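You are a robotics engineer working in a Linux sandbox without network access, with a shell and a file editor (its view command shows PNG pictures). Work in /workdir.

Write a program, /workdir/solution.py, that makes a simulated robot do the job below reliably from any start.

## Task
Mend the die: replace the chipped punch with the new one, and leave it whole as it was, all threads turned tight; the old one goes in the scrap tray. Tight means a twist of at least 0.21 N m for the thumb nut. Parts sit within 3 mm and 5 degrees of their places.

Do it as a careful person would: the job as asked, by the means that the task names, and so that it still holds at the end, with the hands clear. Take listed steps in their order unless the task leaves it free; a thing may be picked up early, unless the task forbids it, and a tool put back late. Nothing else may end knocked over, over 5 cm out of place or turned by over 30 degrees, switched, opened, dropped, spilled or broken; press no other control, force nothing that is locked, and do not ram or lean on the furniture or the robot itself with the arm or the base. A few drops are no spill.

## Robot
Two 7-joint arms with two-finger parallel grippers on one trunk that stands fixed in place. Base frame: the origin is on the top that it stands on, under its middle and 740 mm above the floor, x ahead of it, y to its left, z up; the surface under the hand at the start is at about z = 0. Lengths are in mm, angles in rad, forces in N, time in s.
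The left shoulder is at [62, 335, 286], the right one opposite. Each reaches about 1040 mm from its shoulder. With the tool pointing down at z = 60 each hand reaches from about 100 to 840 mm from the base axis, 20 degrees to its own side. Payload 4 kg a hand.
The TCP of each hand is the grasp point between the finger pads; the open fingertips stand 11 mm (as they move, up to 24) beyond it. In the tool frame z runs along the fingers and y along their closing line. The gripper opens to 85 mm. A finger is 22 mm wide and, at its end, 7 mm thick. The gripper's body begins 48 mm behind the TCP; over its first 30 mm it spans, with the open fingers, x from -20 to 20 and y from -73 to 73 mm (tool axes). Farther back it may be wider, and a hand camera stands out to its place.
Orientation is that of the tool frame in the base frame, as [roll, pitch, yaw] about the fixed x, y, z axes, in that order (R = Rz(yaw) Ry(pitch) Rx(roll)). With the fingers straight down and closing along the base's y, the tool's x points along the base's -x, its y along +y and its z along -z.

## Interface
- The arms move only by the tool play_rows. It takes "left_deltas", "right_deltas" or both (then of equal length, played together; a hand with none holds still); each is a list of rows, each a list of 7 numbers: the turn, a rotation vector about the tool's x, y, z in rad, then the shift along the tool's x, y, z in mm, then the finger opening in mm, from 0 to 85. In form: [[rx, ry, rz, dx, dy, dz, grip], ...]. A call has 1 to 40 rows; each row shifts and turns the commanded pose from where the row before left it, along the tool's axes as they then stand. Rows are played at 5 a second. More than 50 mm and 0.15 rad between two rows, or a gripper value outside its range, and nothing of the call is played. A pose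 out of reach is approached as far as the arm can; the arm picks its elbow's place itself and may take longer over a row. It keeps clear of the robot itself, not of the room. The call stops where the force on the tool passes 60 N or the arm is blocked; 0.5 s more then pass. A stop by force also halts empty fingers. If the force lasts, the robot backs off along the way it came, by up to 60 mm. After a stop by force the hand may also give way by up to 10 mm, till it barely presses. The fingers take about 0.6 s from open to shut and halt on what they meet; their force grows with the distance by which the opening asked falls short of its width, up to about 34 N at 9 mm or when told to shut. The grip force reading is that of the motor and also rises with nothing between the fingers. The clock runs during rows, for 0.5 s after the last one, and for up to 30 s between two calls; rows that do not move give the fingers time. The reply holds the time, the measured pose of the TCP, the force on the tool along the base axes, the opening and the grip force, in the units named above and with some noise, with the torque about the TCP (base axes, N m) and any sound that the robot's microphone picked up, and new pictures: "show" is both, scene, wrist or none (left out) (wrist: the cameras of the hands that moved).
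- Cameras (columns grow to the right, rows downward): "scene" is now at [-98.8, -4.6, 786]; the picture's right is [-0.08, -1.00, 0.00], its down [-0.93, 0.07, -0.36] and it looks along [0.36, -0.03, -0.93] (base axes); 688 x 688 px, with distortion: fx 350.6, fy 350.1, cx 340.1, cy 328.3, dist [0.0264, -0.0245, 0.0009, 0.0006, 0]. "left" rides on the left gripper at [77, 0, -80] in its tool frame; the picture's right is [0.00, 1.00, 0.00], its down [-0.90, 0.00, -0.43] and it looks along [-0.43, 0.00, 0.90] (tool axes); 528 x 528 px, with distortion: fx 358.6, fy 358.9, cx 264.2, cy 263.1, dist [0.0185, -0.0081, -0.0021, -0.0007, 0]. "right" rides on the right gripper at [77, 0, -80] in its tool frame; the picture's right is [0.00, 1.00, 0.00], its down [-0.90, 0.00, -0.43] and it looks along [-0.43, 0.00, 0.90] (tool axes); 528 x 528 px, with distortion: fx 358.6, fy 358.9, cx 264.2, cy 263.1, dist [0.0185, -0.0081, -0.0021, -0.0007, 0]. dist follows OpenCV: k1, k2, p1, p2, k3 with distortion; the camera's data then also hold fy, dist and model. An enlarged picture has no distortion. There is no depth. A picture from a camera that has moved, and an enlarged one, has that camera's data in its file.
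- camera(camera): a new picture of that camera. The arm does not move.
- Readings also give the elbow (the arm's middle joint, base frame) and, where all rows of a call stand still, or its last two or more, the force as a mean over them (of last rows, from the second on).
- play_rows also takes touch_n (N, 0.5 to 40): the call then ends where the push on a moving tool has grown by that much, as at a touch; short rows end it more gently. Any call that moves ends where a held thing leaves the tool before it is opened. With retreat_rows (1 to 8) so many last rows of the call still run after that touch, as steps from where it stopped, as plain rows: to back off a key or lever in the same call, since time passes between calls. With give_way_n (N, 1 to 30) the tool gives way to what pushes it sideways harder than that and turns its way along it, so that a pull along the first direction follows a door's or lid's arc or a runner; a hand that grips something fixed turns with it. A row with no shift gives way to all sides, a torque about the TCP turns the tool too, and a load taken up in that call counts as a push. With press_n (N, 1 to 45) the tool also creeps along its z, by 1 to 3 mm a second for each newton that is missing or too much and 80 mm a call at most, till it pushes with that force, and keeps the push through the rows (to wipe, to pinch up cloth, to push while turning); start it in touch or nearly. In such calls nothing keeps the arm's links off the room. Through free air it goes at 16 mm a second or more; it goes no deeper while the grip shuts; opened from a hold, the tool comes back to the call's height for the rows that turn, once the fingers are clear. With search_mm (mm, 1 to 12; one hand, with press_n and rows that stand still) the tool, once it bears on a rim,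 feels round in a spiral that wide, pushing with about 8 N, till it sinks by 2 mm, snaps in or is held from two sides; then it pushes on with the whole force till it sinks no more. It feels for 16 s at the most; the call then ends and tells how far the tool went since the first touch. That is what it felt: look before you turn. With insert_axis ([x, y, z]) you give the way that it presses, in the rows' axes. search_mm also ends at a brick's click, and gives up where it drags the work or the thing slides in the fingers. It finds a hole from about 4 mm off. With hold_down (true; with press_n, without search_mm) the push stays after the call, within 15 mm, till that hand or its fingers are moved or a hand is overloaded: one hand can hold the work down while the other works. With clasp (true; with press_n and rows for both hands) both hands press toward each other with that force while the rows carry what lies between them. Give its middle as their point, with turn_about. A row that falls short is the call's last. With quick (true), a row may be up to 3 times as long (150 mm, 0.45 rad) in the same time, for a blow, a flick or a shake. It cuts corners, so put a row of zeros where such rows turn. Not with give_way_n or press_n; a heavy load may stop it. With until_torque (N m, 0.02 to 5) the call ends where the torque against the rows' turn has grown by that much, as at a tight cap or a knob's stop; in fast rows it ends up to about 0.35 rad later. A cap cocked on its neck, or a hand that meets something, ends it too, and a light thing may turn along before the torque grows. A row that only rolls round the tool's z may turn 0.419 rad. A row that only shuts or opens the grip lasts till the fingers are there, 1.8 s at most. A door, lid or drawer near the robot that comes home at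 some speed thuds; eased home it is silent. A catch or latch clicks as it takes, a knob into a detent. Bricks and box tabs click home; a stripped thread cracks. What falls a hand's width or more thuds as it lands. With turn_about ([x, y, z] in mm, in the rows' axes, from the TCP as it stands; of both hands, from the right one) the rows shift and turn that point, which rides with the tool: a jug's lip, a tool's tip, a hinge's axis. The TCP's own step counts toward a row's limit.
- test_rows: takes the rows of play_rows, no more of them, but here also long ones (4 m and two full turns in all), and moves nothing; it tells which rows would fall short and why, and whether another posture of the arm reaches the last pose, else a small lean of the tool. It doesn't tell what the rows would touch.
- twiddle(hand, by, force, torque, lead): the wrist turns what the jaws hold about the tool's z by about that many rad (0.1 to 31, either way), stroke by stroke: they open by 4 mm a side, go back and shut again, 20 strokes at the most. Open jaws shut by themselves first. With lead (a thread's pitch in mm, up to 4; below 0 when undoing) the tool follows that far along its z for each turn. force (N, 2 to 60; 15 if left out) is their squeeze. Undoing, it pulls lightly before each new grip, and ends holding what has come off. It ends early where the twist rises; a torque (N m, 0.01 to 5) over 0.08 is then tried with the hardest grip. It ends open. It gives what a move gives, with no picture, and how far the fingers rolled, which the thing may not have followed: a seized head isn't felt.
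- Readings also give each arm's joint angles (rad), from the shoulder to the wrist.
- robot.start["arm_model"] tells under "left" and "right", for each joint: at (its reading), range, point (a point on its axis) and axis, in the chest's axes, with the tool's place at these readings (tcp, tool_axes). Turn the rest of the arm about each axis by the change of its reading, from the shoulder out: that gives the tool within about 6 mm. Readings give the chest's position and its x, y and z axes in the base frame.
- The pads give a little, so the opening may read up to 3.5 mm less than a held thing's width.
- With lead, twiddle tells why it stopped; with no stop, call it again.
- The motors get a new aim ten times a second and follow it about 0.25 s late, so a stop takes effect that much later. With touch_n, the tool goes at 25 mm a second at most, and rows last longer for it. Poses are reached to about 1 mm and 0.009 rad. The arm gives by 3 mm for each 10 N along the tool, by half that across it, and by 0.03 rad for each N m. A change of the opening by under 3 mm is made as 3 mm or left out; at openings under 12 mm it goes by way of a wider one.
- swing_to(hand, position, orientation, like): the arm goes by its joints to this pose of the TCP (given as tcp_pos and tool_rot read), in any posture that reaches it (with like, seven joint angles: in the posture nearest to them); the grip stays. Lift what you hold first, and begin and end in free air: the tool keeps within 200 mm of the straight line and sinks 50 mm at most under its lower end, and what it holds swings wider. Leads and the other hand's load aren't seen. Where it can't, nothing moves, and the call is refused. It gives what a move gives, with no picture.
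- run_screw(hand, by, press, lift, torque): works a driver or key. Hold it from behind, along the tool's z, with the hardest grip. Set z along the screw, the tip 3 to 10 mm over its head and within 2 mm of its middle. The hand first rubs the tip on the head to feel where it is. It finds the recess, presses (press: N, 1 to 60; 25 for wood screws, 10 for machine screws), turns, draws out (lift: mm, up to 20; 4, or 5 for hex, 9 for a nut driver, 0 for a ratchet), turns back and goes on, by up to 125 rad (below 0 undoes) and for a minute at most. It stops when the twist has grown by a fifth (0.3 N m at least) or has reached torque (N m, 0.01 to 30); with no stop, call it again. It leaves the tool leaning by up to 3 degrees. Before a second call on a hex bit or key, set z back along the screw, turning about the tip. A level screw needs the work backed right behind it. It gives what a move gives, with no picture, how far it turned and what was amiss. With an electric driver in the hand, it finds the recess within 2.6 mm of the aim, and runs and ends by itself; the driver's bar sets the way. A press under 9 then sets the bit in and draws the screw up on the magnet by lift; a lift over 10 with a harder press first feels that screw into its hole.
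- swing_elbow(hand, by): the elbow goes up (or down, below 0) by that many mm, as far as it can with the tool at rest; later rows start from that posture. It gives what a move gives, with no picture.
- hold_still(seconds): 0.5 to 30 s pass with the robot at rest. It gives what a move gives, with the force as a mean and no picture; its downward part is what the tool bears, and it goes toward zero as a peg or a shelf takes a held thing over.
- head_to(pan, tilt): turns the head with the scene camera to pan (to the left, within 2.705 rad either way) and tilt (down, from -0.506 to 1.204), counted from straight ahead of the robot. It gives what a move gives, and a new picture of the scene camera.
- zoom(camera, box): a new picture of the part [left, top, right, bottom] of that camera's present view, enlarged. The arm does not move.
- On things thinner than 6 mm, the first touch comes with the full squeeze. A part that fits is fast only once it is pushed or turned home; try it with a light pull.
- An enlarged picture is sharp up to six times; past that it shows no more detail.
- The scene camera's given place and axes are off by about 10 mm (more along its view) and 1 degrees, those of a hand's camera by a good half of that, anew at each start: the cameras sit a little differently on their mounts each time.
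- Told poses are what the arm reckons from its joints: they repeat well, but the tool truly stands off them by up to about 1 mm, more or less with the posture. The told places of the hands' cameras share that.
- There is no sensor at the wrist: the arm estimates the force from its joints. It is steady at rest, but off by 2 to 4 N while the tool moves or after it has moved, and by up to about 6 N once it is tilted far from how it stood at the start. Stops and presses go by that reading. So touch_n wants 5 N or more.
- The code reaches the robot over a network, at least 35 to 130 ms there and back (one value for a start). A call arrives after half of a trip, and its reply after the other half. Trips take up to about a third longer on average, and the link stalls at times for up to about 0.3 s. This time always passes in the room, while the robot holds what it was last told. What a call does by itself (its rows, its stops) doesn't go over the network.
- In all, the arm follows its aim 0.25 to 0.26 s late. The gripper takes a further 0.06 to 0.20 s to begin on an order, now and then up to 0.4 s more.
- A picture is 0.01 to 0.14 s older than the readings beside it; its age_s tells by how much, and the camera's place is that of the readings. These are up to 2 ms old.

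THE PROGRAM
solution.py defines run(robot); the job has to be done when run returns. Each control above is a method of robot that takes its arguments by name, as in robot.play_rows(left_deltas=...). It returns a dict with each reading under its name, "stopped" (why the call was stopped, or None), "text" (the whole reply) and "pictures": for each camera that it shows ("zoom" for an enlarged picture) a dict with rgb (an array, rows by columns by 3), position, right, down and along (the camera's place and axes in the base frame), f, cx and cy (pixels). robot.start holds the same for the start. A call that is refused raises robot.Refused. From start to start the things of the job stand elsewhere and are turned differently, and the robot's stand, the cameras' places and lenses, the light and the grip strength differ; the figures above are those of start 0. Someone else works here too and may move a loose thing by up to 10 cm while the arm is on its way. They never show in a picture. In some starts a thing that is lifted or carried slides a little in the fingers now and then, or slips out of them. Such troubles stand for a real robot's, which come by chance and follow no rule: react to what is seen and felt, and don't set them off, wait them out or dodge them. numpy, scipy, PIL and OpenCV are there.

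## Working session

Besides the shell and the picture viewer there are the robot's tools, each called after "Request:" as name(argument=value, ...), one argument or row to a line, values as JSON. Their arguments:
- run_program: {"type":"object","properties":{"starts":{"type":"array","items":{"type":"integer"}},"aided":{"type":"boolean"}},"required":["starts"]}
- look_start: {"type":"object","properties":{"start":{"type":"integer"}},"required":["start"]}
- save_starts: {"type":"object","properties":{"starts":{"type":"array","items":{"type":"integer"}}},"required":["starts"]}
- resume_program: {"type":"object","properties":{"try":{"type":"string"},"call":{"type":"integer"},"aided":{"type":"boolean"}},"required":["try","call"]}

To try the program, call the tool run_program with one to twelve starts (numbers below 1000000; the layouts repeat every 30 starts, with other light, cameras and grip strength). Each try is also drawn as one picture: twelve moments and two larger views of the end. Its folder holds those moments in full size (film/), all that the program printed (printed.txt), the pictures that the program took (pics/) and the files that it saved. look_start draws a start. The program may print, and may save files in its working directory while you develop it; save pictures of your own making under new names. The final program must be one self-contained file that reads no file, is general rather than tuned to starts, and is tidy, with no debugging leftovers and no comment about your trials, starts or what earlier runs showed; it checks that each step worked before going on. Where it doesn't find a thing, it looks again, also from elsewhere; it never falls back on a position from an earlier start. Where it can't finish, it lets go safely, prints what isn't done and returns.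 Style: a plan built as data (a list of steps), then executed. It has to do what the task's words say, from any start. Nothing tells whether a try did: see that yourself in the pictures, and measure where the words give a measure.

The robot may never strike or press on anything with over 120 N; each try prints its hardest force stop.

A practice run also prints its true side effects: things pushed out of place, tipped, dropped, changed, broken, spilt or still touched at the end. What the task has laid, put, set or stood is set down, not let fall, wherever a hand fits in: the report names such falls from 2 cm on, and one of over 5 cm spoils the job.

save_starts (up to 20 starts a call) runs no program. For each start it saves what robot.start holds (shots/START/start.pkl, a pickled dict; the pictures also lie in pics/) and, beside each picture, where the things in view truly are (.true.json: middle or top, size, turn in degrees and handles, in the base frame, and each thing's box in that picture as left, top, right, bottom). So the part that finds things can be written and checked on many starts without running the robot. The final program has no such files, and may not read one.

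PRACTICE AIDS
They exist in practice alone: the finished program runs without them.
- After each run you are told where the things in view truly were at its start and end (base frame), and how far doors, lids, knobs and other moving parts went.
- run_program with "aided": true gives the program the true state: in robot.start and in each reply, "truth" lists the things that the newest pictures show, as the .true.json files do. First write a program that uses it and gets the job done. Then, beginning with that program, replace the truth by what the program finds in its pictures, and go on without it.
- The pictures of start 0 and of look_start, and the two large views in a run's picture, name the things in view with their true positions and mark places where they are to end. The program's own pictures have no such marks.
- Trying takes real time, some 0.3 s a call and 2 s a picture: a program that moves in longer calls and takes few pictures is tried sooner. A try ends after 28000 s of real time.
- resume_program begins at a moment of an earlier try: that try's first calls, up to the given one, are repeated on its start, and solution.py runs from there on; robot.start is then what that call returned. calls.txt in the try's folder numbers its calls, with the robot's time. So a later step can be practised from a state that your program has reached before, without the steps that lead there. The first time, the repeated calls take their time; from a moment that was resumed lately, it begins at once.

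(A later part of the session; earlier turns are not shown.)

```bash
cd /workdir; cat src/e_shop.py
```

```text
# ------------------------------------------------------------------------------------- looking

SAFE = 145          # at this height a fingertip or a part's foot clears all but the leaflet


def hovers(ends, level):
    """The poses over these from which a hand comes down: safely high or, for want of room, a little behind."""
    return raised(ends, SAFE - level), raised(ends, min(SAFE - level, 60)) @ pose(-30 * UP)


class Shop:
    """The robot at its bench: how it gets about, looks, and finds things."""

    def __init__(self, robot):
        self.link = Link(robot)
        self.arms = [Arm(self.link, name) for name in ('right', 'left')]    # the one at work comes first
        self.head = None
        self.bench = Bench([arm.chain.points[0] * (1, 1, 0) for arm in self.arms])

    # Getting about

    def other(self, arm):
        return self.arms[self.arms[0] is arm]

    def obstacles(self, arm, *ignored):
        """What is in the arm's way even when the other one rests."""
        loads = [each.load for each in self.arms]
        return self.bench.besides(*ignored, *loads) + self.bench.walls + [self.other(arm).upper_arm]

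    def around(self, arm, *ignored):
        """What is in the arm's way just now."""
        return self.obstacles(arm, *ignored) + self.other(arm).shape()

    def travel(self, arm, goals):
        arm.travel(goals, self.around(arm), goals)

    def get_over(self, arm, ends, level):
        """Bring the hand over one of these poses, at which a part's foot is at this level; tell which."""
        above, behind = hovers(ends, level)
        try:
            return arm.travel(above, self.around(arm), ends)
        except NoWay:
            return arm.travel(behind, self.around(arm), ends)

    def rest(self, arm):
        """Take the arm up, and as far out to its own side as there is room."""
        if not arm.resting:
            outward, radii = grid(np.radians(np.arange(-70, 91, 10)), [260, 330]).T
            goals = arm.chain.aloft(outward * np.sign(arm.chain.shoulder[1]), radii[:, None])
            costs = arm.rate(goals, arm.carried(), self.around(arm)) - 30 * outward - radii / 20
            self.travel(arm, ranked(goals, costs))
            arm.resting = True

    def rest_both(self):
        for arm in self.arms:
            self.rest(arm)

    def engage(self, arm):
        """Make this arm the one at work."""
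        self.arms.sort(key=lambda each: each is not arm)
        self.rest(self.arms[1])
        if not arm.camera.calibrated:
            self.calibrate(arm)

    # Looking

    def view(self, camera, point=None, radius=None):
        """What the camera sees: everything, or a ball round a point."""
        box = [0, 0, camera.size, camera.size] if point is None else camera.box(point, radius)
        picture = self.link.call('zoom', camera=camera.name, box=box)['pictures']['zoom']
        return View(picture, camera, np.vstack([arm.balls() for arm in self.arms]))

    def lookouts(self, arm, point, offset=(-10, 0, 165), wanted=None, ignored=()):
        """Poses of the tool that have the point in sight and at this offset, with their costs."""
        headings, leans = grid(HEADINGS, np.radians([0, 20, -20, 40, -40])).T
        goals = pose(point, pointing(headings, leans)) @ pose(np.negative(offset))
        costs = arm.rate(goals, arm.carried(), self.obstacles(arm)) + 80 * np.abs(leans)
        if wanted is not None:
            costs += 60 * np.abs(wrapped(headings - wanted))
        return goals, np.where(arm.blind(goals, point, self.obstacles(arm, *ignored)), np.inf, costs)

    def look_at(self, point, ignored=()):
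        """Bring the camera of one hand over the point, and tell which arm it is."""
        options = [(arm, *self.lookouts(arm, point, ignored=ignored)) for arm in self.arms]
        options.sort(key=lambda option: option[2].min() + 100 * (option[0] is not self.arms[0]))
        for arm, goals, costs in options:
            if np.isfinite(costs).any():
                self.engage(arm)
                try:
                    self.travel(arm, ranked(goals, costs))
                    return arm
                except NoWay:
                    continue
        raise NoWay('neither hand can look there')

    def calibrate(self, arm):
        """Find how the hand's camera truly sits, from four views of the die."""
        bench, die, views = self.bench, self.bench.die, []
        outward = bearing(die.centre - arm.chain.shoulder) - np.pi / 2
        arm.open(85)
        for swing, *offset in ((-2.3, -10, 40, 170), (-.8, -10, -50, 110), (.8, -10, 50, 170), (2.3, -10, -40, 110)):
            self.travel(arm, ranked(*self.lookouts(arm, die.centre + 80 * UP, offset, outward + swing, bench.things)))
            views.append(self.view(arm.camera))
        if not any(bench.reconcile(views) for _ in range(2)):
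            raise Mishap(f'the views from the {arm.name} hand do not agree')
        arm.camera.adopt(views[0], doubt=1)
        for view in views:
            bench.refresh(view)
        die.doubt = 1

    def overlook(self, view):
        """Take from a view of the head's camera the bench and the large things on it."""
        bench = self.bench
        bench.trace(view)
        bench.spot_leaflet(view)
        for thing in (bench.die, bench.tray, bench.rack):
            if not thing.known or thing.doubt >= view.doubt:
                bench.spot(thing, view)
        bench.note_free(view)

    def survey(self):
        """Take the arms out of the picture and look over the whole bench."""
        self.rest_both()
        self.overlook(self.view(self.head))

    def look_round(self):
        """Get a first idea of the bench."""
        self.head = Camera('scene', self.link.call('head_to', pan=0, tilt=1.2)['pictures']['scene'], doubt=25)
        self.overlook(self.view(self.head))
        self.survey()

    def take_stock(self):
        """Measure the die from nearby, and set the head's picture of the bench right by it."""
        die = self.bench.die
        self.find(die)
        self.engage(min(self.arms, key=lambda arm: abs(norm((die.centre - arm.chain.shoulder)[:2]) - 440)))
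        self.rest_both()
        view, measured = self.view(self.head, die.centre, die.extent + 30), die.pose
        if self.bench.confirm(die, view):
            view.pose = pose((measured - die.pose)[:3, 3]) @ view.pose
            self.head.adopt(view, doubt=10)
            die.pose, die.doubt = measured, 1
        self.overlook(self.view(self.head))

    def locate(self, arm, thing, colour=None):
        """Measure a thing with the hand's camera.  One that has been moved calls for a new plan."""
        before, doubt = thing.pose, thing.doubt
        view = self.view(arm.camera, thing.centre, thing.extent + 12 + doubt)
        if not self.bench.confirm(thing, view, colour):
            if not self.bench.spot(thing, self.view(arm.camera)):
                thing.lose()
                raise Mishap(f'the {thing.name} is not where it was')
        if norm((thing.pose - before)[:3, 3]) > 12 + doubt or norm((thing.pose - before)[:3, 2]) > .5:
            raise Mishap(f'the {thing.name} has moved')

    def inspect(self, thing):
        """Go and measure a thing, and what stands near it."""
        arm = self.look_at(thing.centre + 15 * UP, self.bench.group(thing))
        self.locate(arm, thing)
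        self.bench.refresh(self.view(arm.camera))

    def searches(self, thing):
        """Sets of views in which to look for a thing: from the head, then from the hands all over the bench."""
        top, last = self.bench.top, thing.centre if thing.doubt else self.bench.die.centre
        if thing.doubt:
            yield from self.sweep([last])
        self.rest_both()
        yield [self.view(self.head, point, 260) for point in tiling(top, 300)]
        points = tiling(top, 200)
        distances = norm((points - last)[:, :2], axis=-1)
        yield from self.sweep(ranked(points, np.where(distances < 500, distances, np.inf)))

    def sweep(self, points):
        for point in points:
            try:
                arm = self.look_at(point * (1, 1, 0) + 40 * UP, self.bench.things)
            except NoWay:
                continue
            view = self.view(arm.camera)
            self.bench.refresh(view)
            yield [view]

    def verify(self, thing):
        """Whether a close look shows the thing where it is thought to be, or leads to it; if not, forget it."""
        for _ in range(3):
            try:
                self.inspect(thing)
                return True
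            except Mishap:
                if not thing.known:
                    break
        thing.lose()
        return False

    def find(self, thing):
        """Make sure that it is known where the thing is."""
        tried = []
        for views in self.searches(thing) if not thing.known else ():
            found = [(*each, view.doubt) for view in views for each in self.bench.candidates(thing, view)]
            for _, where, doubt in sorted(found, key=lambda each: -each[0]):
                if all(np.abs((where - other)[:3, 2:] * (30, 1)).max() > doubt + 5 for other in tried):
                    tried.append(where)
                    self.bench.enter(thing, where, doubt)
                    if self.verify(thing):
                        return
        if not thing.known:
            raise Mishap(f'the {thing.name} is nowhere to be seen')


def tiling(top, spacing):
    """Points that are spread evenly over the bench, about this far apart."""
    sides = np.array([top.body.length, top.body.width])
    shares = [(np.arange(count) + .5) / count - .5 for count in np.ceil(sides / spacing)]
    return placed(top.pose, grid(*shares, [0]) * (*sides, 0))
```

```bash
cd /workdir; cat src/d_arm.py
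```

```text
# ---------------------------------------------------------------------------------------- arms

ELBOW_UP = np.array([0, .4, 0, 1.6, 0, 1.1, 0])     # a posture with the tool down and the elbow over the arm
LEVELS = (0, 170, 210, 270, 340, 420)               # the heights at which a hand may cross the bench
HOP = np.array([.8, .8, .8, .8, .8, .8, 1.6])       # the most that each joint turns in one swing
MARGINS = np.array([.1, .03, .1, .03, .1, .03, .15])  # what each joint keeps from its ends
LEAVING = 50                                        # the room that a hand needs over a nut to let it go
TRIAL = .28                                         # the roll over which a twist is felt


def hand_balls(gap):
    """Balls (x, y, z, radius) in the tool frame that cover the gripper, its camera and the wrist."""
    tip, half, balls = fingertip(gap), gap / 2, []
    for side in (-1, 1):
        balls += [(x, side * (half + out), tip - 1.5, 1.5) for x in (-10, 10) for out in (1, 6)]
        balls += [(x, side * (half + 4), tip - back, 4.5) for x in (-7, 0, 7) for back in (4.5, 12, 20)]
        balls += [(x, side * (half + out), tip - back, radius) for x in (-5, 5)
                  for out, back, radius in ((8, 29, 8.5), (15, 39, 10))]
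        balls += [(0, side * (half + 19), tip - 53, 16), (0, side * (half / 2 + 36), -50, 18),
                  (0, side * 47, -72, 23), (0, side * (half / 2 + 10), -44, 15), (-36, side * 7, -104, 21)]
    balls += [(58, y, -149, 21) for y in (-29, 0, 29)]
    balls += [(0, 0, -70, 23), (80, 0, -91, 23), (50, 0, -118, 20), (0, 0, -112, 42)]
    return np.array(balls + [(0, 0, z, 47) for z in (-150, -190, -230, -270)])


def hand_on(part):
    """The balls of a hand that shuts on the part or lets go of it."""
    return np.vstack([hand_balls(part.opening), hand_balls(part.girth)])


def hand_rising(part):
    """The balls of an upright hand on the part, and of the room that it needs to leave upward."""
    return np.vstack([hand_on(part), hand_on(part) - (0, 0, LEAVING, 0)])


def balls_at(frame, balls):
    centres = placed(frame, balls[:, :3])
    return np.concatenate([centres, np.broadcast_to(balls[:, 3:], centres.shape[:-1] + (1,))], -1)


class Chain:
    """The joints of one arm.  Every method takes many postures at once."""

    def __init__(self, model, chest):
        self.rest_angles, self.limits = np.array(model['at']), np.array(model['range'])
        self.points, self.axes = np.add(model['point'], chest), unit(np.array(model['axis']))
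        self.tool = pose(np.add(model['tcp'], chest), turn(turn_of(np.array(model['tool_axes']).T)))
        self.cross = np.cross(np.eye(3), self.axes[:, None])
        self.shoulder = self.points[1]

    def forward(self, angles):
        """The tool's pose, and a point on each joint's axis with the direction of that axis."""
        change = (angles - self.rest_angles)[..., None, None]
        turns = np.eye(3) + np.sin(change) * self.cross + (1 - np.cos(change)) * (self.cross @ self.cross)
        axes, shift, points, directions = np.eye(3), np.zeros(angles.shape[:-1] + (3,)), [], []
        for joint, (point, axis) in enumerate(zip(self.points, self.axes)):
            points.append(axes @ point + shift)
            axes = axes @ turns[..., joint, :, :]
            directions.append(axes @ axis)
            shift = points[-1] - axes @ point
        return pose(shift, axes) @ self.tool, np.stack(points, -2), np.stack(directions, -2)

    def toward(self, angles, goals):
        """One least-motion step of the joints toward the goals, and how far off the tool was."""
        tool, points, axes = self.forward(angles)
        twist = turn_of(goals[..., :3, :3] @ np.swapaxes(tool[..., :3, :3], -1, -2))
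        error = np.concatenate([(goals - tool)[..., :3, 3] / 1000, twist], -1)
        rates = np.concatenate([np.cross(axes, tool[..., None, :3, 3] - points) / 1000, axes], -1)
        step = rates @ np.linalg.solve(np.swapaxes(rates, -1, -2) @ rates + 1e-5 * np.eye(6), error[..., None])
        step = step[..., 0] / np.maximum(1, np.abs(step).max((-1, -2))[..., None] / .4)
        return angles + step, norm(error, axis=-1)

    def reach(self, angles, goals, steps):
        """The postures near these that come nearest to the goals, and whether they get there."""
        for _ in range(steps):
            angles, error = self.toward(angles, goals)
        return angles, error < .004

    def solve(self, goals):
        """The postures with the elbow up that come nearest to the goals, and whether they get there."""
        tool, points, axes = self.forward(ELBOW_UP)
        wrists = goals[..., :3, 3] - norm(points[5] - tool[:3, 3]) * goals[..., :3, 2]
        swing = wrapped(bearing(wrists - points[1]) - bearing(points[5] - points[1]))
        angles = np.zeros(swing.shape + (7,)) + ELBOW_UP
        angles[..., 0] += swing * np.sign(axes[0, 2])
        angles[..., 6] += (heading(goals) - heading(tool) - swing) * np.sign(axes[6, 2])
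        angles, reached = self.reach(angles, goals, 12)
        return wrapped(angles), reached

    def trail(self, angles, path):
        """The postures in which the arm follows a path from this one, as far as it can."""
        postures = []
        for goal in path:
            angles, reached = self.reach(angles, goal, 3)
            if not reached:
                break
            postures.append(angles)
        return np.reshape(postures, (-1, 7))

    def aloft(self, bearings, radius):
        """Poses of a tool that points down, high over the bench at these bearings from the shoulder."""
        places = self.shoulder + radius * (turn(np.outer(bearings, UP)) @ EAST) + 100 * UP
        return pose(places, pointing(bearings - np.pi / 2))

    def hops(self, first, last, radius):
        """Postures that lead from first to last in short swings: directly, or round the shoulder at this radius."""
        corners = np.array([first, last])
        if radius:
            between = self.solve(self.aloft(bearing(self.forward(corners)[1][:, 5] - self.shoulder), radius))[0]
            between[:, 6] = corners[:, 6]
            corners = np.array([first, *between, last])
        legs = [np.linspace(a, b, int(np.max(np.abs(b - a) / HOP)) + 2)[1:] for a, b in zip(corners, corners[1:])]
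        return np.vstack([first, *legs])

    def balls(self, angles, carried):
        """Balls that cover the arm's links and what is given in the tool's frame."""
        tool, points, _ = self.forward(angles)
        shoulder, elbow, wrist = (points[..., joint, None, :] for joint in (1, 3, 5))
        centres = np.concatenate([shoulder + (elbow - shoulder) * np.linspace(0, 1, 9)[:, None],
                                  elbow + (wrist - elbow) * np.linspace(0, 1, 7)[1:, None]], -2)
        links = np.concatenate([centres, np.full(centres.shape[:-1] + (1,), 54.)], -1)
        return np.concatenate([links, balls_at(tool, carried)], -2)

    def slack(self, angles):
        """How far each joint is from its ends, and the elbow and the wrist from being straight, beyond a margin."""
        spare = np.minimum(angles - self.limits[:, 0], self.limits[:, 1] - angles)
        return np.concatenate([spare - MARGINS, angles[..., [3, 5]] - .3], -1)

    def strain(self, angles, start):
        """A cost for having little slack; it is infinite with none, unless there was no more at the start."""
        slack = self.slack(angles)
        cost = 100 * np.maximum(.22 - slack[..., :7], 0).sum(-1) + 60 * np.maximum(.5 - slack[..., 7:].min(-1), 0)
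        return np.where((slack > np.minimum(self.slack(start) - .05, 0)).all(-1), cost, np.inf)


def clearances(balls, obstacles):
    """The distance of each ball, but for those at the shoulder, from the bench and from each obstacle."""
    centres, radii = balls[..., 3:, :3], balls[..., 3:, 3]
    gaps = [centres[..., 2]] + [thing.distance(centres) - thing.doubt for thing in obstacles]
    return np.stack([gap - radii for gap in gaps], -2)


def line(start, end, pace=30):
    """The poses that lead straight from start to end, one for each row."""
    way, twist = (end - start)[:3, 3], turn_of(start[:3, :3].T @ end[:3, :3])
    count = int(max(norm(way) / pace, norm(twist) / .13)) + 1
    share = np.arange(1, count + 1)[:, None] / count
    return pose(start[:3, 3] + share * way, start[:3, :3] @ turn(share * twist))


class Link:
    """The robot's controls, and its newest readings."""

    def __init__(self, robot):
        self.robot, self.readings = robot, dict(robot.start)

    def call(self, control, **arguments):
        try:
            reply = getattr(self.robot, control)(**arguments)
        except self.robot.Refused as refusal:
            raise NoWay(f'{control} was refused: {refusal}') from None
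        self.readings.update(reply)
        return reply


class Arm:
    """One arm with its gripper and its camera."""
    known = True

    def __init__(self, link, name):
        self.link, self.name = link, name
        self.chain = Chain(link.readings['arm_model'][name], link.readings['chest position'])
        self.camera = Camera(name, link.readings['pictures'][name], 15, self)
        self.upper_arm = Thing('resting upper arm', (rod(126, 345, 700),), pose(self.chain.shoulder * (1, 1, 0)))
        self.grip = self.opening = 85.
        self.load, self.resting = None, False

    def reading(self, what):
        return np.array(self.link.readings[f'{self.name}_{what}'], float)

    @property
    def pose(self):
        return pose(self.reading('tcp_pos'), Rotation.from_euler('xyz', self.reading('tool_rot')).as_matrix())

    @property
    def angles(self):
        return self.reading('joint angles')

    def carried(self):
        """The balls of the hand and of what it holds, in the tool's frame."""
        hand = hand_balls(self.reading('finger_gap'))
        return np.vstack([hand, balls_at(self.load.local, self.load.balls())]) if self.load else hand

    def balls(self):
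        links = self.chain.balls(self.angles, np.zeros((0, 4)))
        return np.vstack([links, balls_at(self.pose, hand_balls(self.reading('finger_gap')))])

    def shape(self):
        """The arm as obstacles to the other one."""
        tool, points, _ = self.chain.forward(self.angles)
        things = [Thing('hand', (rod(220, -190, 30), rod(110, -360, -190)), tool, doubt=10)]
        for start, end in (points[[1, 3]], points[[3, 5]]):
            frame = pose(start, axes_along(end - start))
            things.append(Thing('link', (rod(116, 30, norm(end - start) + 50),), frame, doubt=5))
        return things

    # Planning

    def hazard(self, postures, carried, obstacles, least=0.):
        """A cost for each posture that grows near obstacles; it is infinite within the least distance."""
        cost = self.chain.strain(postures, self.angles)
        able = np.isfinite(cost)
        gaps = clearances(self.chain.balls(postures[able], carried), obstacles)
        nearest, crowding = gaps.min(-1), np.clip(5 - gaps, 0, 5).sum((-1, -2)) / 3
        nearness = (np.clip(25 - nearest, 0, 25) ** 2).sum(-1) / 25
        cost[able] += np.where((nearest > least).all(-1), nearness + crowding, np.inf)
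        return cost

    def leeway(self, carried, obstacles):
        """The least distances to keep from here on: none, or a little less than the arm has already."""
        return np.minimum(clearances(self.chain.balls(self.angles, carried), obstacles).min(-1) - 1.5, 0)

    def rate(self, goals, carried, obstacles):
        """The cost of standing at each goal; it is infinite where that cannot be."""
        postures, reached = self.chain.solve(goals)
        cost = np.full(len(goals), np.inf)
        cost[reached] = self.hazard(postures[reached], carried, obstacles) + 2 * np.abs(postures[reached, 6])
        return cost

    def blind(self, goals, points, obstacles):
        """For each goal, whether something would stand between the hand's camera and the point."""
        eyes = (goals @ self.camera.mount)[:, :3, 3]
        return np.any([thing.hides(eyes, points) for thing in obstacles], axis=0)

    def route(self, goal, obstacles):
        """The best way to the goal: a pose to rise to, postures to swing through, a pose to descend from."""
        start, carried, chain = self.pose, self.carried(), self.chain
        least, options = self.leeway(carried, obstacles), []
        for radii in ((None,), (170, 250, 340, 450)):
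            for level in sorted({max(level, min(start[2, 3], goal[2, 3])) for level in LEVELS}):
                out, over = (raised(end, max(level - end[2, 3], 0)) for end in (start, goal))
                up, down = line(start, out, 20), np.concatenate([[over], line(over, goal, 20)])
                rise, fall = chain.trail(self.angles, up), chain.trail(chain.solve(over)[0], down)
                for radius in radii if len(rise) == len(up) and len(fall) == len(down) else ():
                    hops = chain.hops(rise[-1], fall[0], radius)
                    postures = np.vstack([rise, *np.linspace(hops[:-1], hops[1:], 16, axis=1), fall])
                    times = .01 + np.abs(np.diff(postures, axis=0)).max(-1)
                    cost = times @ (3 + self.hazard(postures[1:], carried, obstacles, least))
                    cost += max(120 - level, 0) / 2
                    if np.isfinite(cost):
                        options.append((cost, out, hops[1:-1], over))
            if options and min(option[0] for option in options) < 40:
                break
        if not options:
            raise NoWay(f'the {self.name} arm finds no way there')
        return min(options, key=lambda option: option[0])[1:]

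    def rows(self, path):
        """The rows that lead along the path; what rounding takes from one is made up in the next."""
        rows, reached = [], self.pose
        for goal in path:
            step = inv(reached) @ goal
            twist, shift = np.round(turn_of(step[:3, :3]), 3), np.round(step[:3, 3], 1)
            reached = reached @ pose(shift, turn(twist))
            rows.append([*twist.tolist(), *shift.tolist(), self.grip])
        return rows

    def accepts(self, path):
        """Whether the robot itself finds that it can follow the path."""
        chosen = np.unique(np.linspace(0, len(path) - 1, 40).round().astype(int))
        reply = self.link.call('test_rows', **{f'{self.name}_deltas': self.rows(path[chosen])})
        return 'fall short' not in reply['text']

    def free_roll(self, way, carried, obstacles):
        """How far the tool can roll about its axis from here, this way round (1 or -1), and then leave upward."""
        path = self.pose @ spun(way * np.arange(1, 66) / 10)
        costs = self.hazard(self.chain.trail(self.angles, path), carried, obstacles, self.leeway(carried, obstacles))
        for count in range(min(np.argmax(np.append(np.isinf(costs), True)), 62), 0, -2):
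            further = path[:count + 2]
            if self.accepts(np.concatenate([further, line(further[-1], raised(further[-1], LEAVING), 10)])):
                return count / 10
        return 0

    # Moving

    def play(self, rows, **options):
        """Play any number of rows.  Returns why they were stopped, if they were."""
        self.resting = False
        for first in range(0, len(rows), 40):
            reply = self.link.call('play_rows', **{f'{self.name}_deltas': rows[first:first + 40]}, **options)
            if any(float(distance) > 3 for distance in re.findall(r'short by ([\d.]+) mm', reply['text'])):
                raise NoWay(f'the {self.name} arm falls short')
            if reply['stopped']:
                return reply['stopped']
        return None

    def still(self, count=1):
        return [[0, 0, 0, 0, 0, 0, self.grip]] * count

    def follow(self, path):
        stopped = self.play(self.rows(path) + self.still())
        if stopped:
            raise Mishap(f'the {self.name} arm was stopped: {stopped}')

    def move(self, goal, pace=20):
        self.follow(line(self.pose, goal, pace))

    def approach(self, goal):
        """Go straight to the goal, ready to stop at a touch."""
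        if self.play(self.rows(line(self.pose, goal, 5)), touch_n=12):
            raise Mishap(f'the {self.name} hand met something')

    def align(self, goal):
        """Go to a goal nearby and trim until the arm reports itself there."""
        for _ in range(4):
            self.move(goal)
            off = inv(self.pose) @ goal
            if norm(off[:2, 3]) < .45 and abs(off[2, 3]) < .7 and norm(turn_of(off[:3, :3])) < .008:
                return

    def feel(self, height, force, pace=2.):
        """Go straight up or down by this height, slowly, unless the tool meets that force first."""
        return self.play(self.rows(line(self.pose, raised(self.pose, height), pace)), touch_n=force)

    def lift(self, height, force, pace):
        """Whether the hand rises by this height against less than that force.  A stretched arm may just bend."""
        goal = self.pose[2, 3] + height
        return not self.feel(height, force, pace) and self.pose[2, 3] > goal - 4.5

    def swing(self, goal, posture):
        self.resting = False
        reply = self.link.call('swing_to', hand=self.name, position=goal[:3, 3].tolist(), like=posture.tolist(),
                               orientation=Rotation.from_matrix(goal[:3, :3]).as_euler('xyz').tolist())
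        if reply['stopped']:
            raise Mishap(f'the {self.name} arm was stopped: {reply["stopped"]}')

    def travel(self, goals, obstacles, ends):
        """Go through free air to the first goal from which the hand can go on to its end; tell which it is."""
        for number, (goal, end) in enumerate(zip(goals[:6], ends)):
            try:
                out, hops, over = self.route(goal, obstacles)
                if out[2, 3] > self.pose[2, 3] + 2:
                    self.move(out, pace=30)
                for posture in hops:
                    self.swing(self.chain.forward(posture)[0], posture)
                self.swing(over, self.chain.solve(over)[0])
            except NoWay:
                continue
            if self.accepts(np.concatenate([line(over, goal), line(goal, end)])):
                if over[2, 3] > goal[2, 3] + 2:
                    self.move(goal, pace=30)
                return number
        raise NoWay(f'the {self.name} arm finds no way there')

    def open(self, gap):
        self.grip = self.opening = float(gap)
        self.play(self.still(1))

    def torques(self):
        """The torque about the tool's axis along a short roll, with the friction of the arm's own joints in it."""
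        torques = []
        for _ in range(4):
            self.roll(TRIAL / 4, pace=TRIAL / 7, rest=0)
            torques.append(self.reading('ft_torque')[2])
        return torques

    def shut(self, part):
        self.grip = 0.
        self.play(self.still(1))
        self.play(self.still(2))
        if not self.grips(part):
            raise Mishap(f'the fingers did not close on the {part.name}')

    def grips(self, part):
        return -5 < self.reading('finger_gap') - part.girth < 3

    def roll(self, angle, rise=0., pace=.2, rest=1, **options):
        """Roll about the tool's axis while drawing back along it."""
        count = int(abs(angle) / pace) + 1
        marks = np.round(np.linspace(0, -rise, count + 1), 1)
        rows = [[0, 0, angle / count, 0, 0, float(step), self.grip] for step in np.diff(marks).round(1)]
        return self.play(rows + self.still(rest), **options)
```

```bash
cd /workdir; cat src/a_base.py
```

```text
"""Mend a die: swap its chipped punch for the new one and put it together again.

The things of the job are modelled as stacks of simple solids.  The same models are matched to
the pictures, tell what hides what, and are the obstacles round which the arms' paths are planned.
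Lengths are in mm, angles in rad, and poses are 4 x 4 matrices in the base frame.
"""
import contextlib
import itertools
import re
from collections import Counter
from dataclasses import dataclass

import cv2
import numpy as np
from numpy.linalg import inv, norm
from scipy.spatial.transform import Rotation


class Mishap(Exception):
    """Something did not go as planned; the step may be tried again."""


class NoWay(Mishap):
    """An arm cannot get where it should."""


# --------------------------------------------------------------------------------------- poses

EAST, NORTH, UP = np.eye(3)
DOWNWARD = np.column_stack([NORTH, EAST, -UP])      # a tool that points down, at heading 0
HEADINGS = np.arange(24) * np.pi / 12


def turn(vector):
    """The rotation matrices of rotation vectors."""
    vector = np.array(vector, float)
    return Rotation.from_rotvec(vector.reshape(-1, 3)).as_matrix().reshape(vector.shape + (3,))


def turn_of(axes):
    """The rotation vectors of rotation matrices."""
    return Rotation.from_matrix(np.array(axes).reshape(-1, 3, 3)).as_rotvec().reshape(axes.shape[:-1])


def pose(position=(0, 0, 0), axes=np.eye(3)):
    position = np.asarray(position, float)
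    result = np.zeros(np.broadcast_shapes(position.shape[:-1], axes.shape[:-2]) + (4, 4))
    result[..., :3, :3], result[..., :3, 3], result[..., 3, 3] = axes, position, 1
    return result


def spun(angle, axis=UP):
    return pose(axes=turn(np.multiply.outer(angle, axis)))


def pointing(headings, lean=0.):
    """The axes of a tool that points down but for a lean about its closing line."""
    return turn(np.multiply.outer(headings, UP)) @ DOWNWARD @ turn(np.multiply.outer(lean, NORTH))


def raised(frame, height):
    return pose(np.multiply.outer(height, UP)) @ frame


def placed(frame, points):
    """Points given in a frame, as seen from outside it."""
    return points @ np.swapaxes(frame[..., :3, :3], -1, -2) + frame[..., None, :3, 3]


def nudge(frame, change):
    """The motion that shifts and turns by the six numbers of change, in the axes of frame."""
    return frame @ pose(change[..., :3], turn(change[..., 3:])) @ inv(frame)


def unit(vectors):
    return vectors / np.maximum(norm(vectors, axis=-1, keepdims=True), 1e-9)


def axes_along(vector):
    """Axes whose z runs along the vector."""
    along = unit(vector)
    side = unit(np.cross(along, np.eye(3)[np.abs(along).argmin()]))
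    return np.column_stack([side, np.cross(along, side), along])


def bearing(vectors):
    return np.arctan2(vectors[..., 1], vectors[..., 0])


def heading(frame):
    """The bearing of a frame's y axis: a tool's closing line, or the way across a plate."""
    return bearing(frame[..., :3, 1])


def wrapped(angle, period=2 * np.pi):
    return (angle + period / 2) % period - period / 2


def grid(*axes):
    return np.stack(np.meshgrid(*axes, indexing='ij'), -1).reshape(-1, len(axes))


def ranked(options, costs):
    """The options whose cost is finite, the cheapest first."""
    return options[np.argsort(costs, kind='stable')[:np.isfinite(costs).sum()]]


# -------------------------------------------------------------------------------------- things

@dataclass(frozen=True)
class Solid:
    """An upright box, or a cylinder where it has no width, in the frame of its thing."""
    length: float
    width: float
    bottom: float
    top: float
    colour: str = ''        # of its top face; a solid without one is not looked for
    x: float = 0
    y: float = 0
    bevel: float = 0        # by this much the top face is smaller all round
    holes: tuple = ()       # (x, diameter) of each hole in the top face
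    flanks: bool = False    # the outline of a cylinder's side is looked for, even when it stands

    @property
    def thick(self):
        """Whether it is more than an outline."""
        return self.top - self.bottom > 1

    @property
    def middle(self):
        return np.array([self.x, self.y, (self.top + self.bottom) / 2])

    def distance(self, points):
        x, y = np.abs(points[..., 0] - self.x), np.abs(points[..., 1] - self.y)
        z = np.maximum(self.bottom - points[..., 2], points[..., 2] - self.top)
        if self.width:
            beyond = np.stack([x - self.length / 2, y - self.width / 2, z])
        else:
            beyond = np.stack([np.hypot(x, y) - self.length / 2, z])
        return norm(np.maximum(beyond, 0), axis=0) + np.minimum(beyond.max(0), 0)

    def crosses(self, points, eye):
        """Whether the solid stands between each point and the eye."""
        start = points - self.middle
        way = eye - points + 1e-9
        half = np.array([self.length, self.width or self.length, self.top - self.bottom]) / 2
        ends = np.stack([(-half - start) / way, (half - start) / way])
        enter, leave = np.maximum(ends.min(0).max(-1), 0), np.minimum(ends.max(0).min(-1), 1)
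        if self.width:
            return enter < leave
        nearest = -(start * way)[:, :2].sum(-1) / (way * way)[:, :2].sum(-1)
        passing = start + np.clip(nearest, enter, leave)[:, None] * way
        return (enter < leave) & (norm(passing[:, :2], axis=-1) < half[0])

    def patch(self, up):
        """Points on the side that is turned up, well within its edges."""
        if self.width:
            points = grid(np.linspace(-.44, .44, 9) * self.length, np.linspace(-.37, .37, 4) * self.width, [0])
        elif abs(up[2]) > .7:
            points = .3 * self.length * circle(0)[::3]
        else:
            return self.length / 2 * unit(up * (1, 1, 0)) + np.linspace(self.bottom + 3, self.top - 3, 7)[:, None] * UP
        for x, diameter in self.holes:
            points = points[norm(points - x * EAST, axis=-1) > diameter / 2 + 4]
        return points + (self.x, self.y, self.top if up[2] > 0 else self.bottom)

    def contours(self, eye, lying):
        """Its edges, each as points, their tangents, a point on the inner side and a colour."""
        facing = UP if self.width or self.flanks or eye[2] > self.middle[2] else -UP
        height = self.top - self.bottom
        centre = self.middle + height / 2 * facing
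        a, b = self.length / 2 - self.bevel, self.width / 2 - self.bevel
        if self.width:
            for along, across, reach, offset in ((EAST, NORTH, a, b), (NORTH, EAST, b, a)) if eye[2] > self.top else ():
                steps = np.linspace(5 - reach, reach - 5, int(np.clip(reach / 2.5, 4, 32)))[:, None]
                for side in (-offset, offset):
                    yield centre + steps * along + side * across, along, centre, self.colour
        else:
            radial = circle(a)
            yield centre + a * radial, np.cross(UP, radial), centre - facing, self.colour
        for x, diameter in self.holes:
            radial, middle = circle(diameter / 2), centre + x * EAST
            yield middle + diameter / 2 * radial, np.cross(UP, radial), middle + diameter * radial, self.colour
        if self.flanks or lying and not self.width:
            axis = centre - np.arange(2, height - 1, 1.5)[:, None] * facing
            side = unit(np.cross(UP, eye - centre)) * self.length / 2
            for sign in (-1, 1):
                yield axis + sign * side, UP, axis, 'other'
            radial, foot = circle(self.length / 2), centre - height * facing
            yield foot + self.length / 2 * radial, np.cross(UP, radial), foot + 3 * facing, 'other'


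def circle(radius):
    angles = np.linspace(0, 2 * np.pi, int(np.clip(4 * radius, 20, 48)), endpoint=False)
    return np.column_stack([np.cos(angles), np.sin(angles), 0 * angles])


def rod(diameter, bottom, top, colour='', **details):
    return Solid(diameter, 0, bottom, top, colour, **details)


POST_X, PITCH, THREAD = 52, 1.25, 7.5       # the posts' places; their thread's pitch and length
SHOULDER = 93                               # the height at which the posts narrow to their studs
NUT_HOME = 98                               # the height of a nut's foot when it is screwed down
POST_HOLES = ((-POST_X, 14.5), (POST_X, 14.5))
DIE = (Solid(160, 96, 0, 20, 'dark', bevel=.4), Solid(126, 40, 20, 60),
       Solid(136, 44, 60, 70, 'steel', holes=((0, 11.2),)),
       *(rod(14, 70, 84, 'steel', x=x, bevel=.9) for x in (-22, 22)),
       *(rod(13, 70, SHOULDER, x=x) for x in (-POST_X, POST_X)),
       *(rod(8, SHOULDER, 115, 'steel', x=x, bevel=.9) for x in (-POST_X, POST_X)))
DIE_MIDDLE = np.array([[0, 0, 70]])
BACKING_PLATE = (Solid(136, 44, 0, 18, 'blue', holes=POST_HOLES),)
SHANK_PLATE = (Solid(136, 44, 0, 10, 'black', holes=POST_HOLES), rod(18, 10, 36.7, 'steel', bevel=.4))
NUT = (rod(30, 4, 15, 'gold', bevel=.9, holes=((0, 8.7),)), rod(18, 0, 4, 'gold', flanks=True))
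PUNCH_STEM = (rod(9, 11, 30, flanks=True), rod(5, 0, 11, flanks=True))
NEW_PUNCH = (rod(14, 30, 44, 'gold', bevel=.9, flanks=True), *PUNCH_STEM)
OLD_PUNCH = (rod(14, 30, 44, 'red', flanks=True), *PUNCH_STEM)
TRAY_FLOOR = 4
TRAY = (Solid(130, 100, 25.9, 26, 'red'), Solid(130, 100, 2.4, 2.5, 'red'), Solid(130, 100, 0, TRAY_FLOOR),
        *(Solid(130, 5, 0, 26, y=y) for y in (-47.5, 47.5)), *(Solid(5, 100, 0, 26, x=x) for x in (-62.5, 62.5)))
RACK = (Solid(77, 37, 0, 33, 'white', holes=((-20, 10.5), (20, 10.5))), Solid(110, 17, 0, 3))
LEAFLET = (Solid(420, 297, -4, 0, 'other'), Solid(420, 230, -50, 0, y=-33))
MAST = (rod(94, 0, 46), rod(50, 46, 88), Solid(177, 46, 86, 118, x=-6.5), rod(72, 86, 118, x=-68))
POLE, POLE_FOOT = (rod(38, 0, 720),), pose((5, 0, 102), turn(-.248 * NORTH))
COLUMN = (rod(96, 0, 230), rod(112, 230, 345))

UPRIGHT = np.eye(4)
LEAFLET_STANDING = pose((0, 0, 132.5), turn(1.037 * EAST))
PUNCH_LYING = pose((-22, 0, 2.5), turn(1.44 * NORTH))
NUT_ON_RIM = pose((-7.5, 0, 14.7), turn(np.pi / 2 * NORTH))
NUT_OVER = pose((0, 0, 15), turn(np.pi * NORTH))


class Thing:
    """Solids with a pose.  A thing may ride on a carrier: the die, the tray or an arm."""

    def __init__(self, name, solids, where=None, postures=(UPRIGHT,), doubt=0):
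        self.name, self.solids, self.body = name, solids, solids[0]
        self.postures = postures        # the ways in which it can rest on a level top
        self.doubt = doubt              # how far it may be from where it is thought to be
        self.carrier, self.found = None, where is not None
        self.local = where if self.found else postures[0]
        self.extent = max(norm([abs(s.x) + s.length / 2, abs(s.y) + (s.width or s.length) / 2,
                                max(s.top, -s.bottom)]) for s in solids)

    @property
    def known(self):
        return self.found and (self.carrier is None or self.carrier.known)

    @property
    def pose(self):
        return self.local if self.carrier is None else self.carrier.pose @ self.local

    @pose.setter
    def pose(self, where):
        self.local = where if self.carrier is None else inv(self.carrier.pose) @ where

    @property
    def centre(self):
        """The middle of its first solid."""
        return placed(self.pose, self.body.middle[None])[0]

    @property
    def upright(self):
        return self.pose[2, 2] > .7

    @property
    def lying(self):
        return abs(self.pose[2, 2]) < .7

    @property
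    def posture(self):
        return min(self.postures, key=lambda posture: abs(posture[2, 2] - self.pose[2, 2]))

    @property
    def breadth(self):
        return self.body.width or self.body.length

    @property
    def round(self):
        """Whether it is the same however it is turned about the vertical."""
        return not (self.lying or self.body.width)

    def hand_over(self, carrier):
        where, self.carrier = self.pose, carrier
        self.pose = where

    def lose(self):
        self.hand_over(None)
        self.found = False

    def distance(self, points, within=100):
        local = placed(inv(self.pose), points)
        near = (local ** 2).sum(-1) < (self.extent + within) ** 2
        result, local = np.full(near.shape, float(within)), local[near]
        result[near] = np.min([solid.distance(local) for solid in self.solids if solid.thick], axis=0)
        return result

    def hides(self, points, eye):
        back = inv(self.pose)
        points, eye = placed(back, points), placed(back, eye[None])[0]
        return np.any([solid.crosses(points, eye) for solid in self.solids if solid.thick], axis=0)


class Part(Thing):
    """A thing that the hands move.

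    Its seat is where it comes to rest when it is put on the die, in the die's frame, and its entry
    is how far above that it is still clear of the die.  Its handle is the solid that the fingers cover.
    """

    def __init__(self, name, solids, seat, entry, postures=(UPRIGHT,), handle=None):
        super().__init__(name, solids, postures=postures)
        self.seat, self.entry, self.handle = pose(seat), entry, handle or self.body
        self.girth = self.handle.width or self.handle.length
        self.opening = self.girth + 13

    @property
    def handle_height(self):
        return self.girth if self.lying else self.handle.top - self.handle.bottom

    def grasps(self, lean, headings=HEADINGS):
        """The poses of a tool that grips it with this lean, with the fingertips just above the handle's foot."""
        if self.body.width:
            headings = heading(self.pose) + np.array([0, np.pi])
        elif self.lying:
            headings = bearing(self.pose[:3, 2]) + np.array([-np.pi / 2, np.pi / 2])
        depth, sine = .39 * (14 if self.lying else self.handle_height), np.sin(lean)
        depth = min(depth, (depth - (11 - 10 * abs(sine)) * abs(sine)) / np.cos(lean))
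        middle = placed(self.pose, self.handle.middle[None])[0]
        return pose(middle, pointing(headings, lean)) @ pose((10 * sine, 0, depth - fingertip(self.girth)))

    def grasp_like(self, tool, lean=0.):
        """Its grasp with this lean whose heading is nearest to that of the tool."""
        grasps = self.grasps(lean, heading(tool)[None])
        return grasps[np.argmin(np.abs(wrapped(heading(grasps) - heading(tool))))]

    def held_by(self, tool):
        """Its pose in a tool that grips it.  A round one is taken to be turned as the tool is."""
        twist = self.round * (heading(tool) - heading(self.pose)) * np.sign(self.pose[2, 2])
        return inv(tool) @ self.pose @ spun(twist)

    def turnings(self, where):
        """The poses that are as good as this one."""
        return where @ spun(HEADINGS) if abs(where[2, 2]) > .7 and not self.body.width else where[None]

    def balls(self):
        """Balls in its own frame that roughly fill it."""
        if self.body.width:
            return np.array([(x, y, 9, 11) for x in np.linspace(-60, 60, 7) for y in (-13, 13)])
        if self.body.flanks:
            return np.array([(0, 0, z, 6) for z in (6, 17, 28, 38)])
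        return np.column_stack([8 * circle(0)[::4] + 7.5 * UP, np.full(5, 7.5)])


def fingertip(gap):
    """How far the fingertips stand beyond the TCP at this opening."""
    return np.interp(gap, [0, 14, 30, 44, 60, 85], [24.3, 24.4, 23.8, 22.2, 19.3, 11])
```

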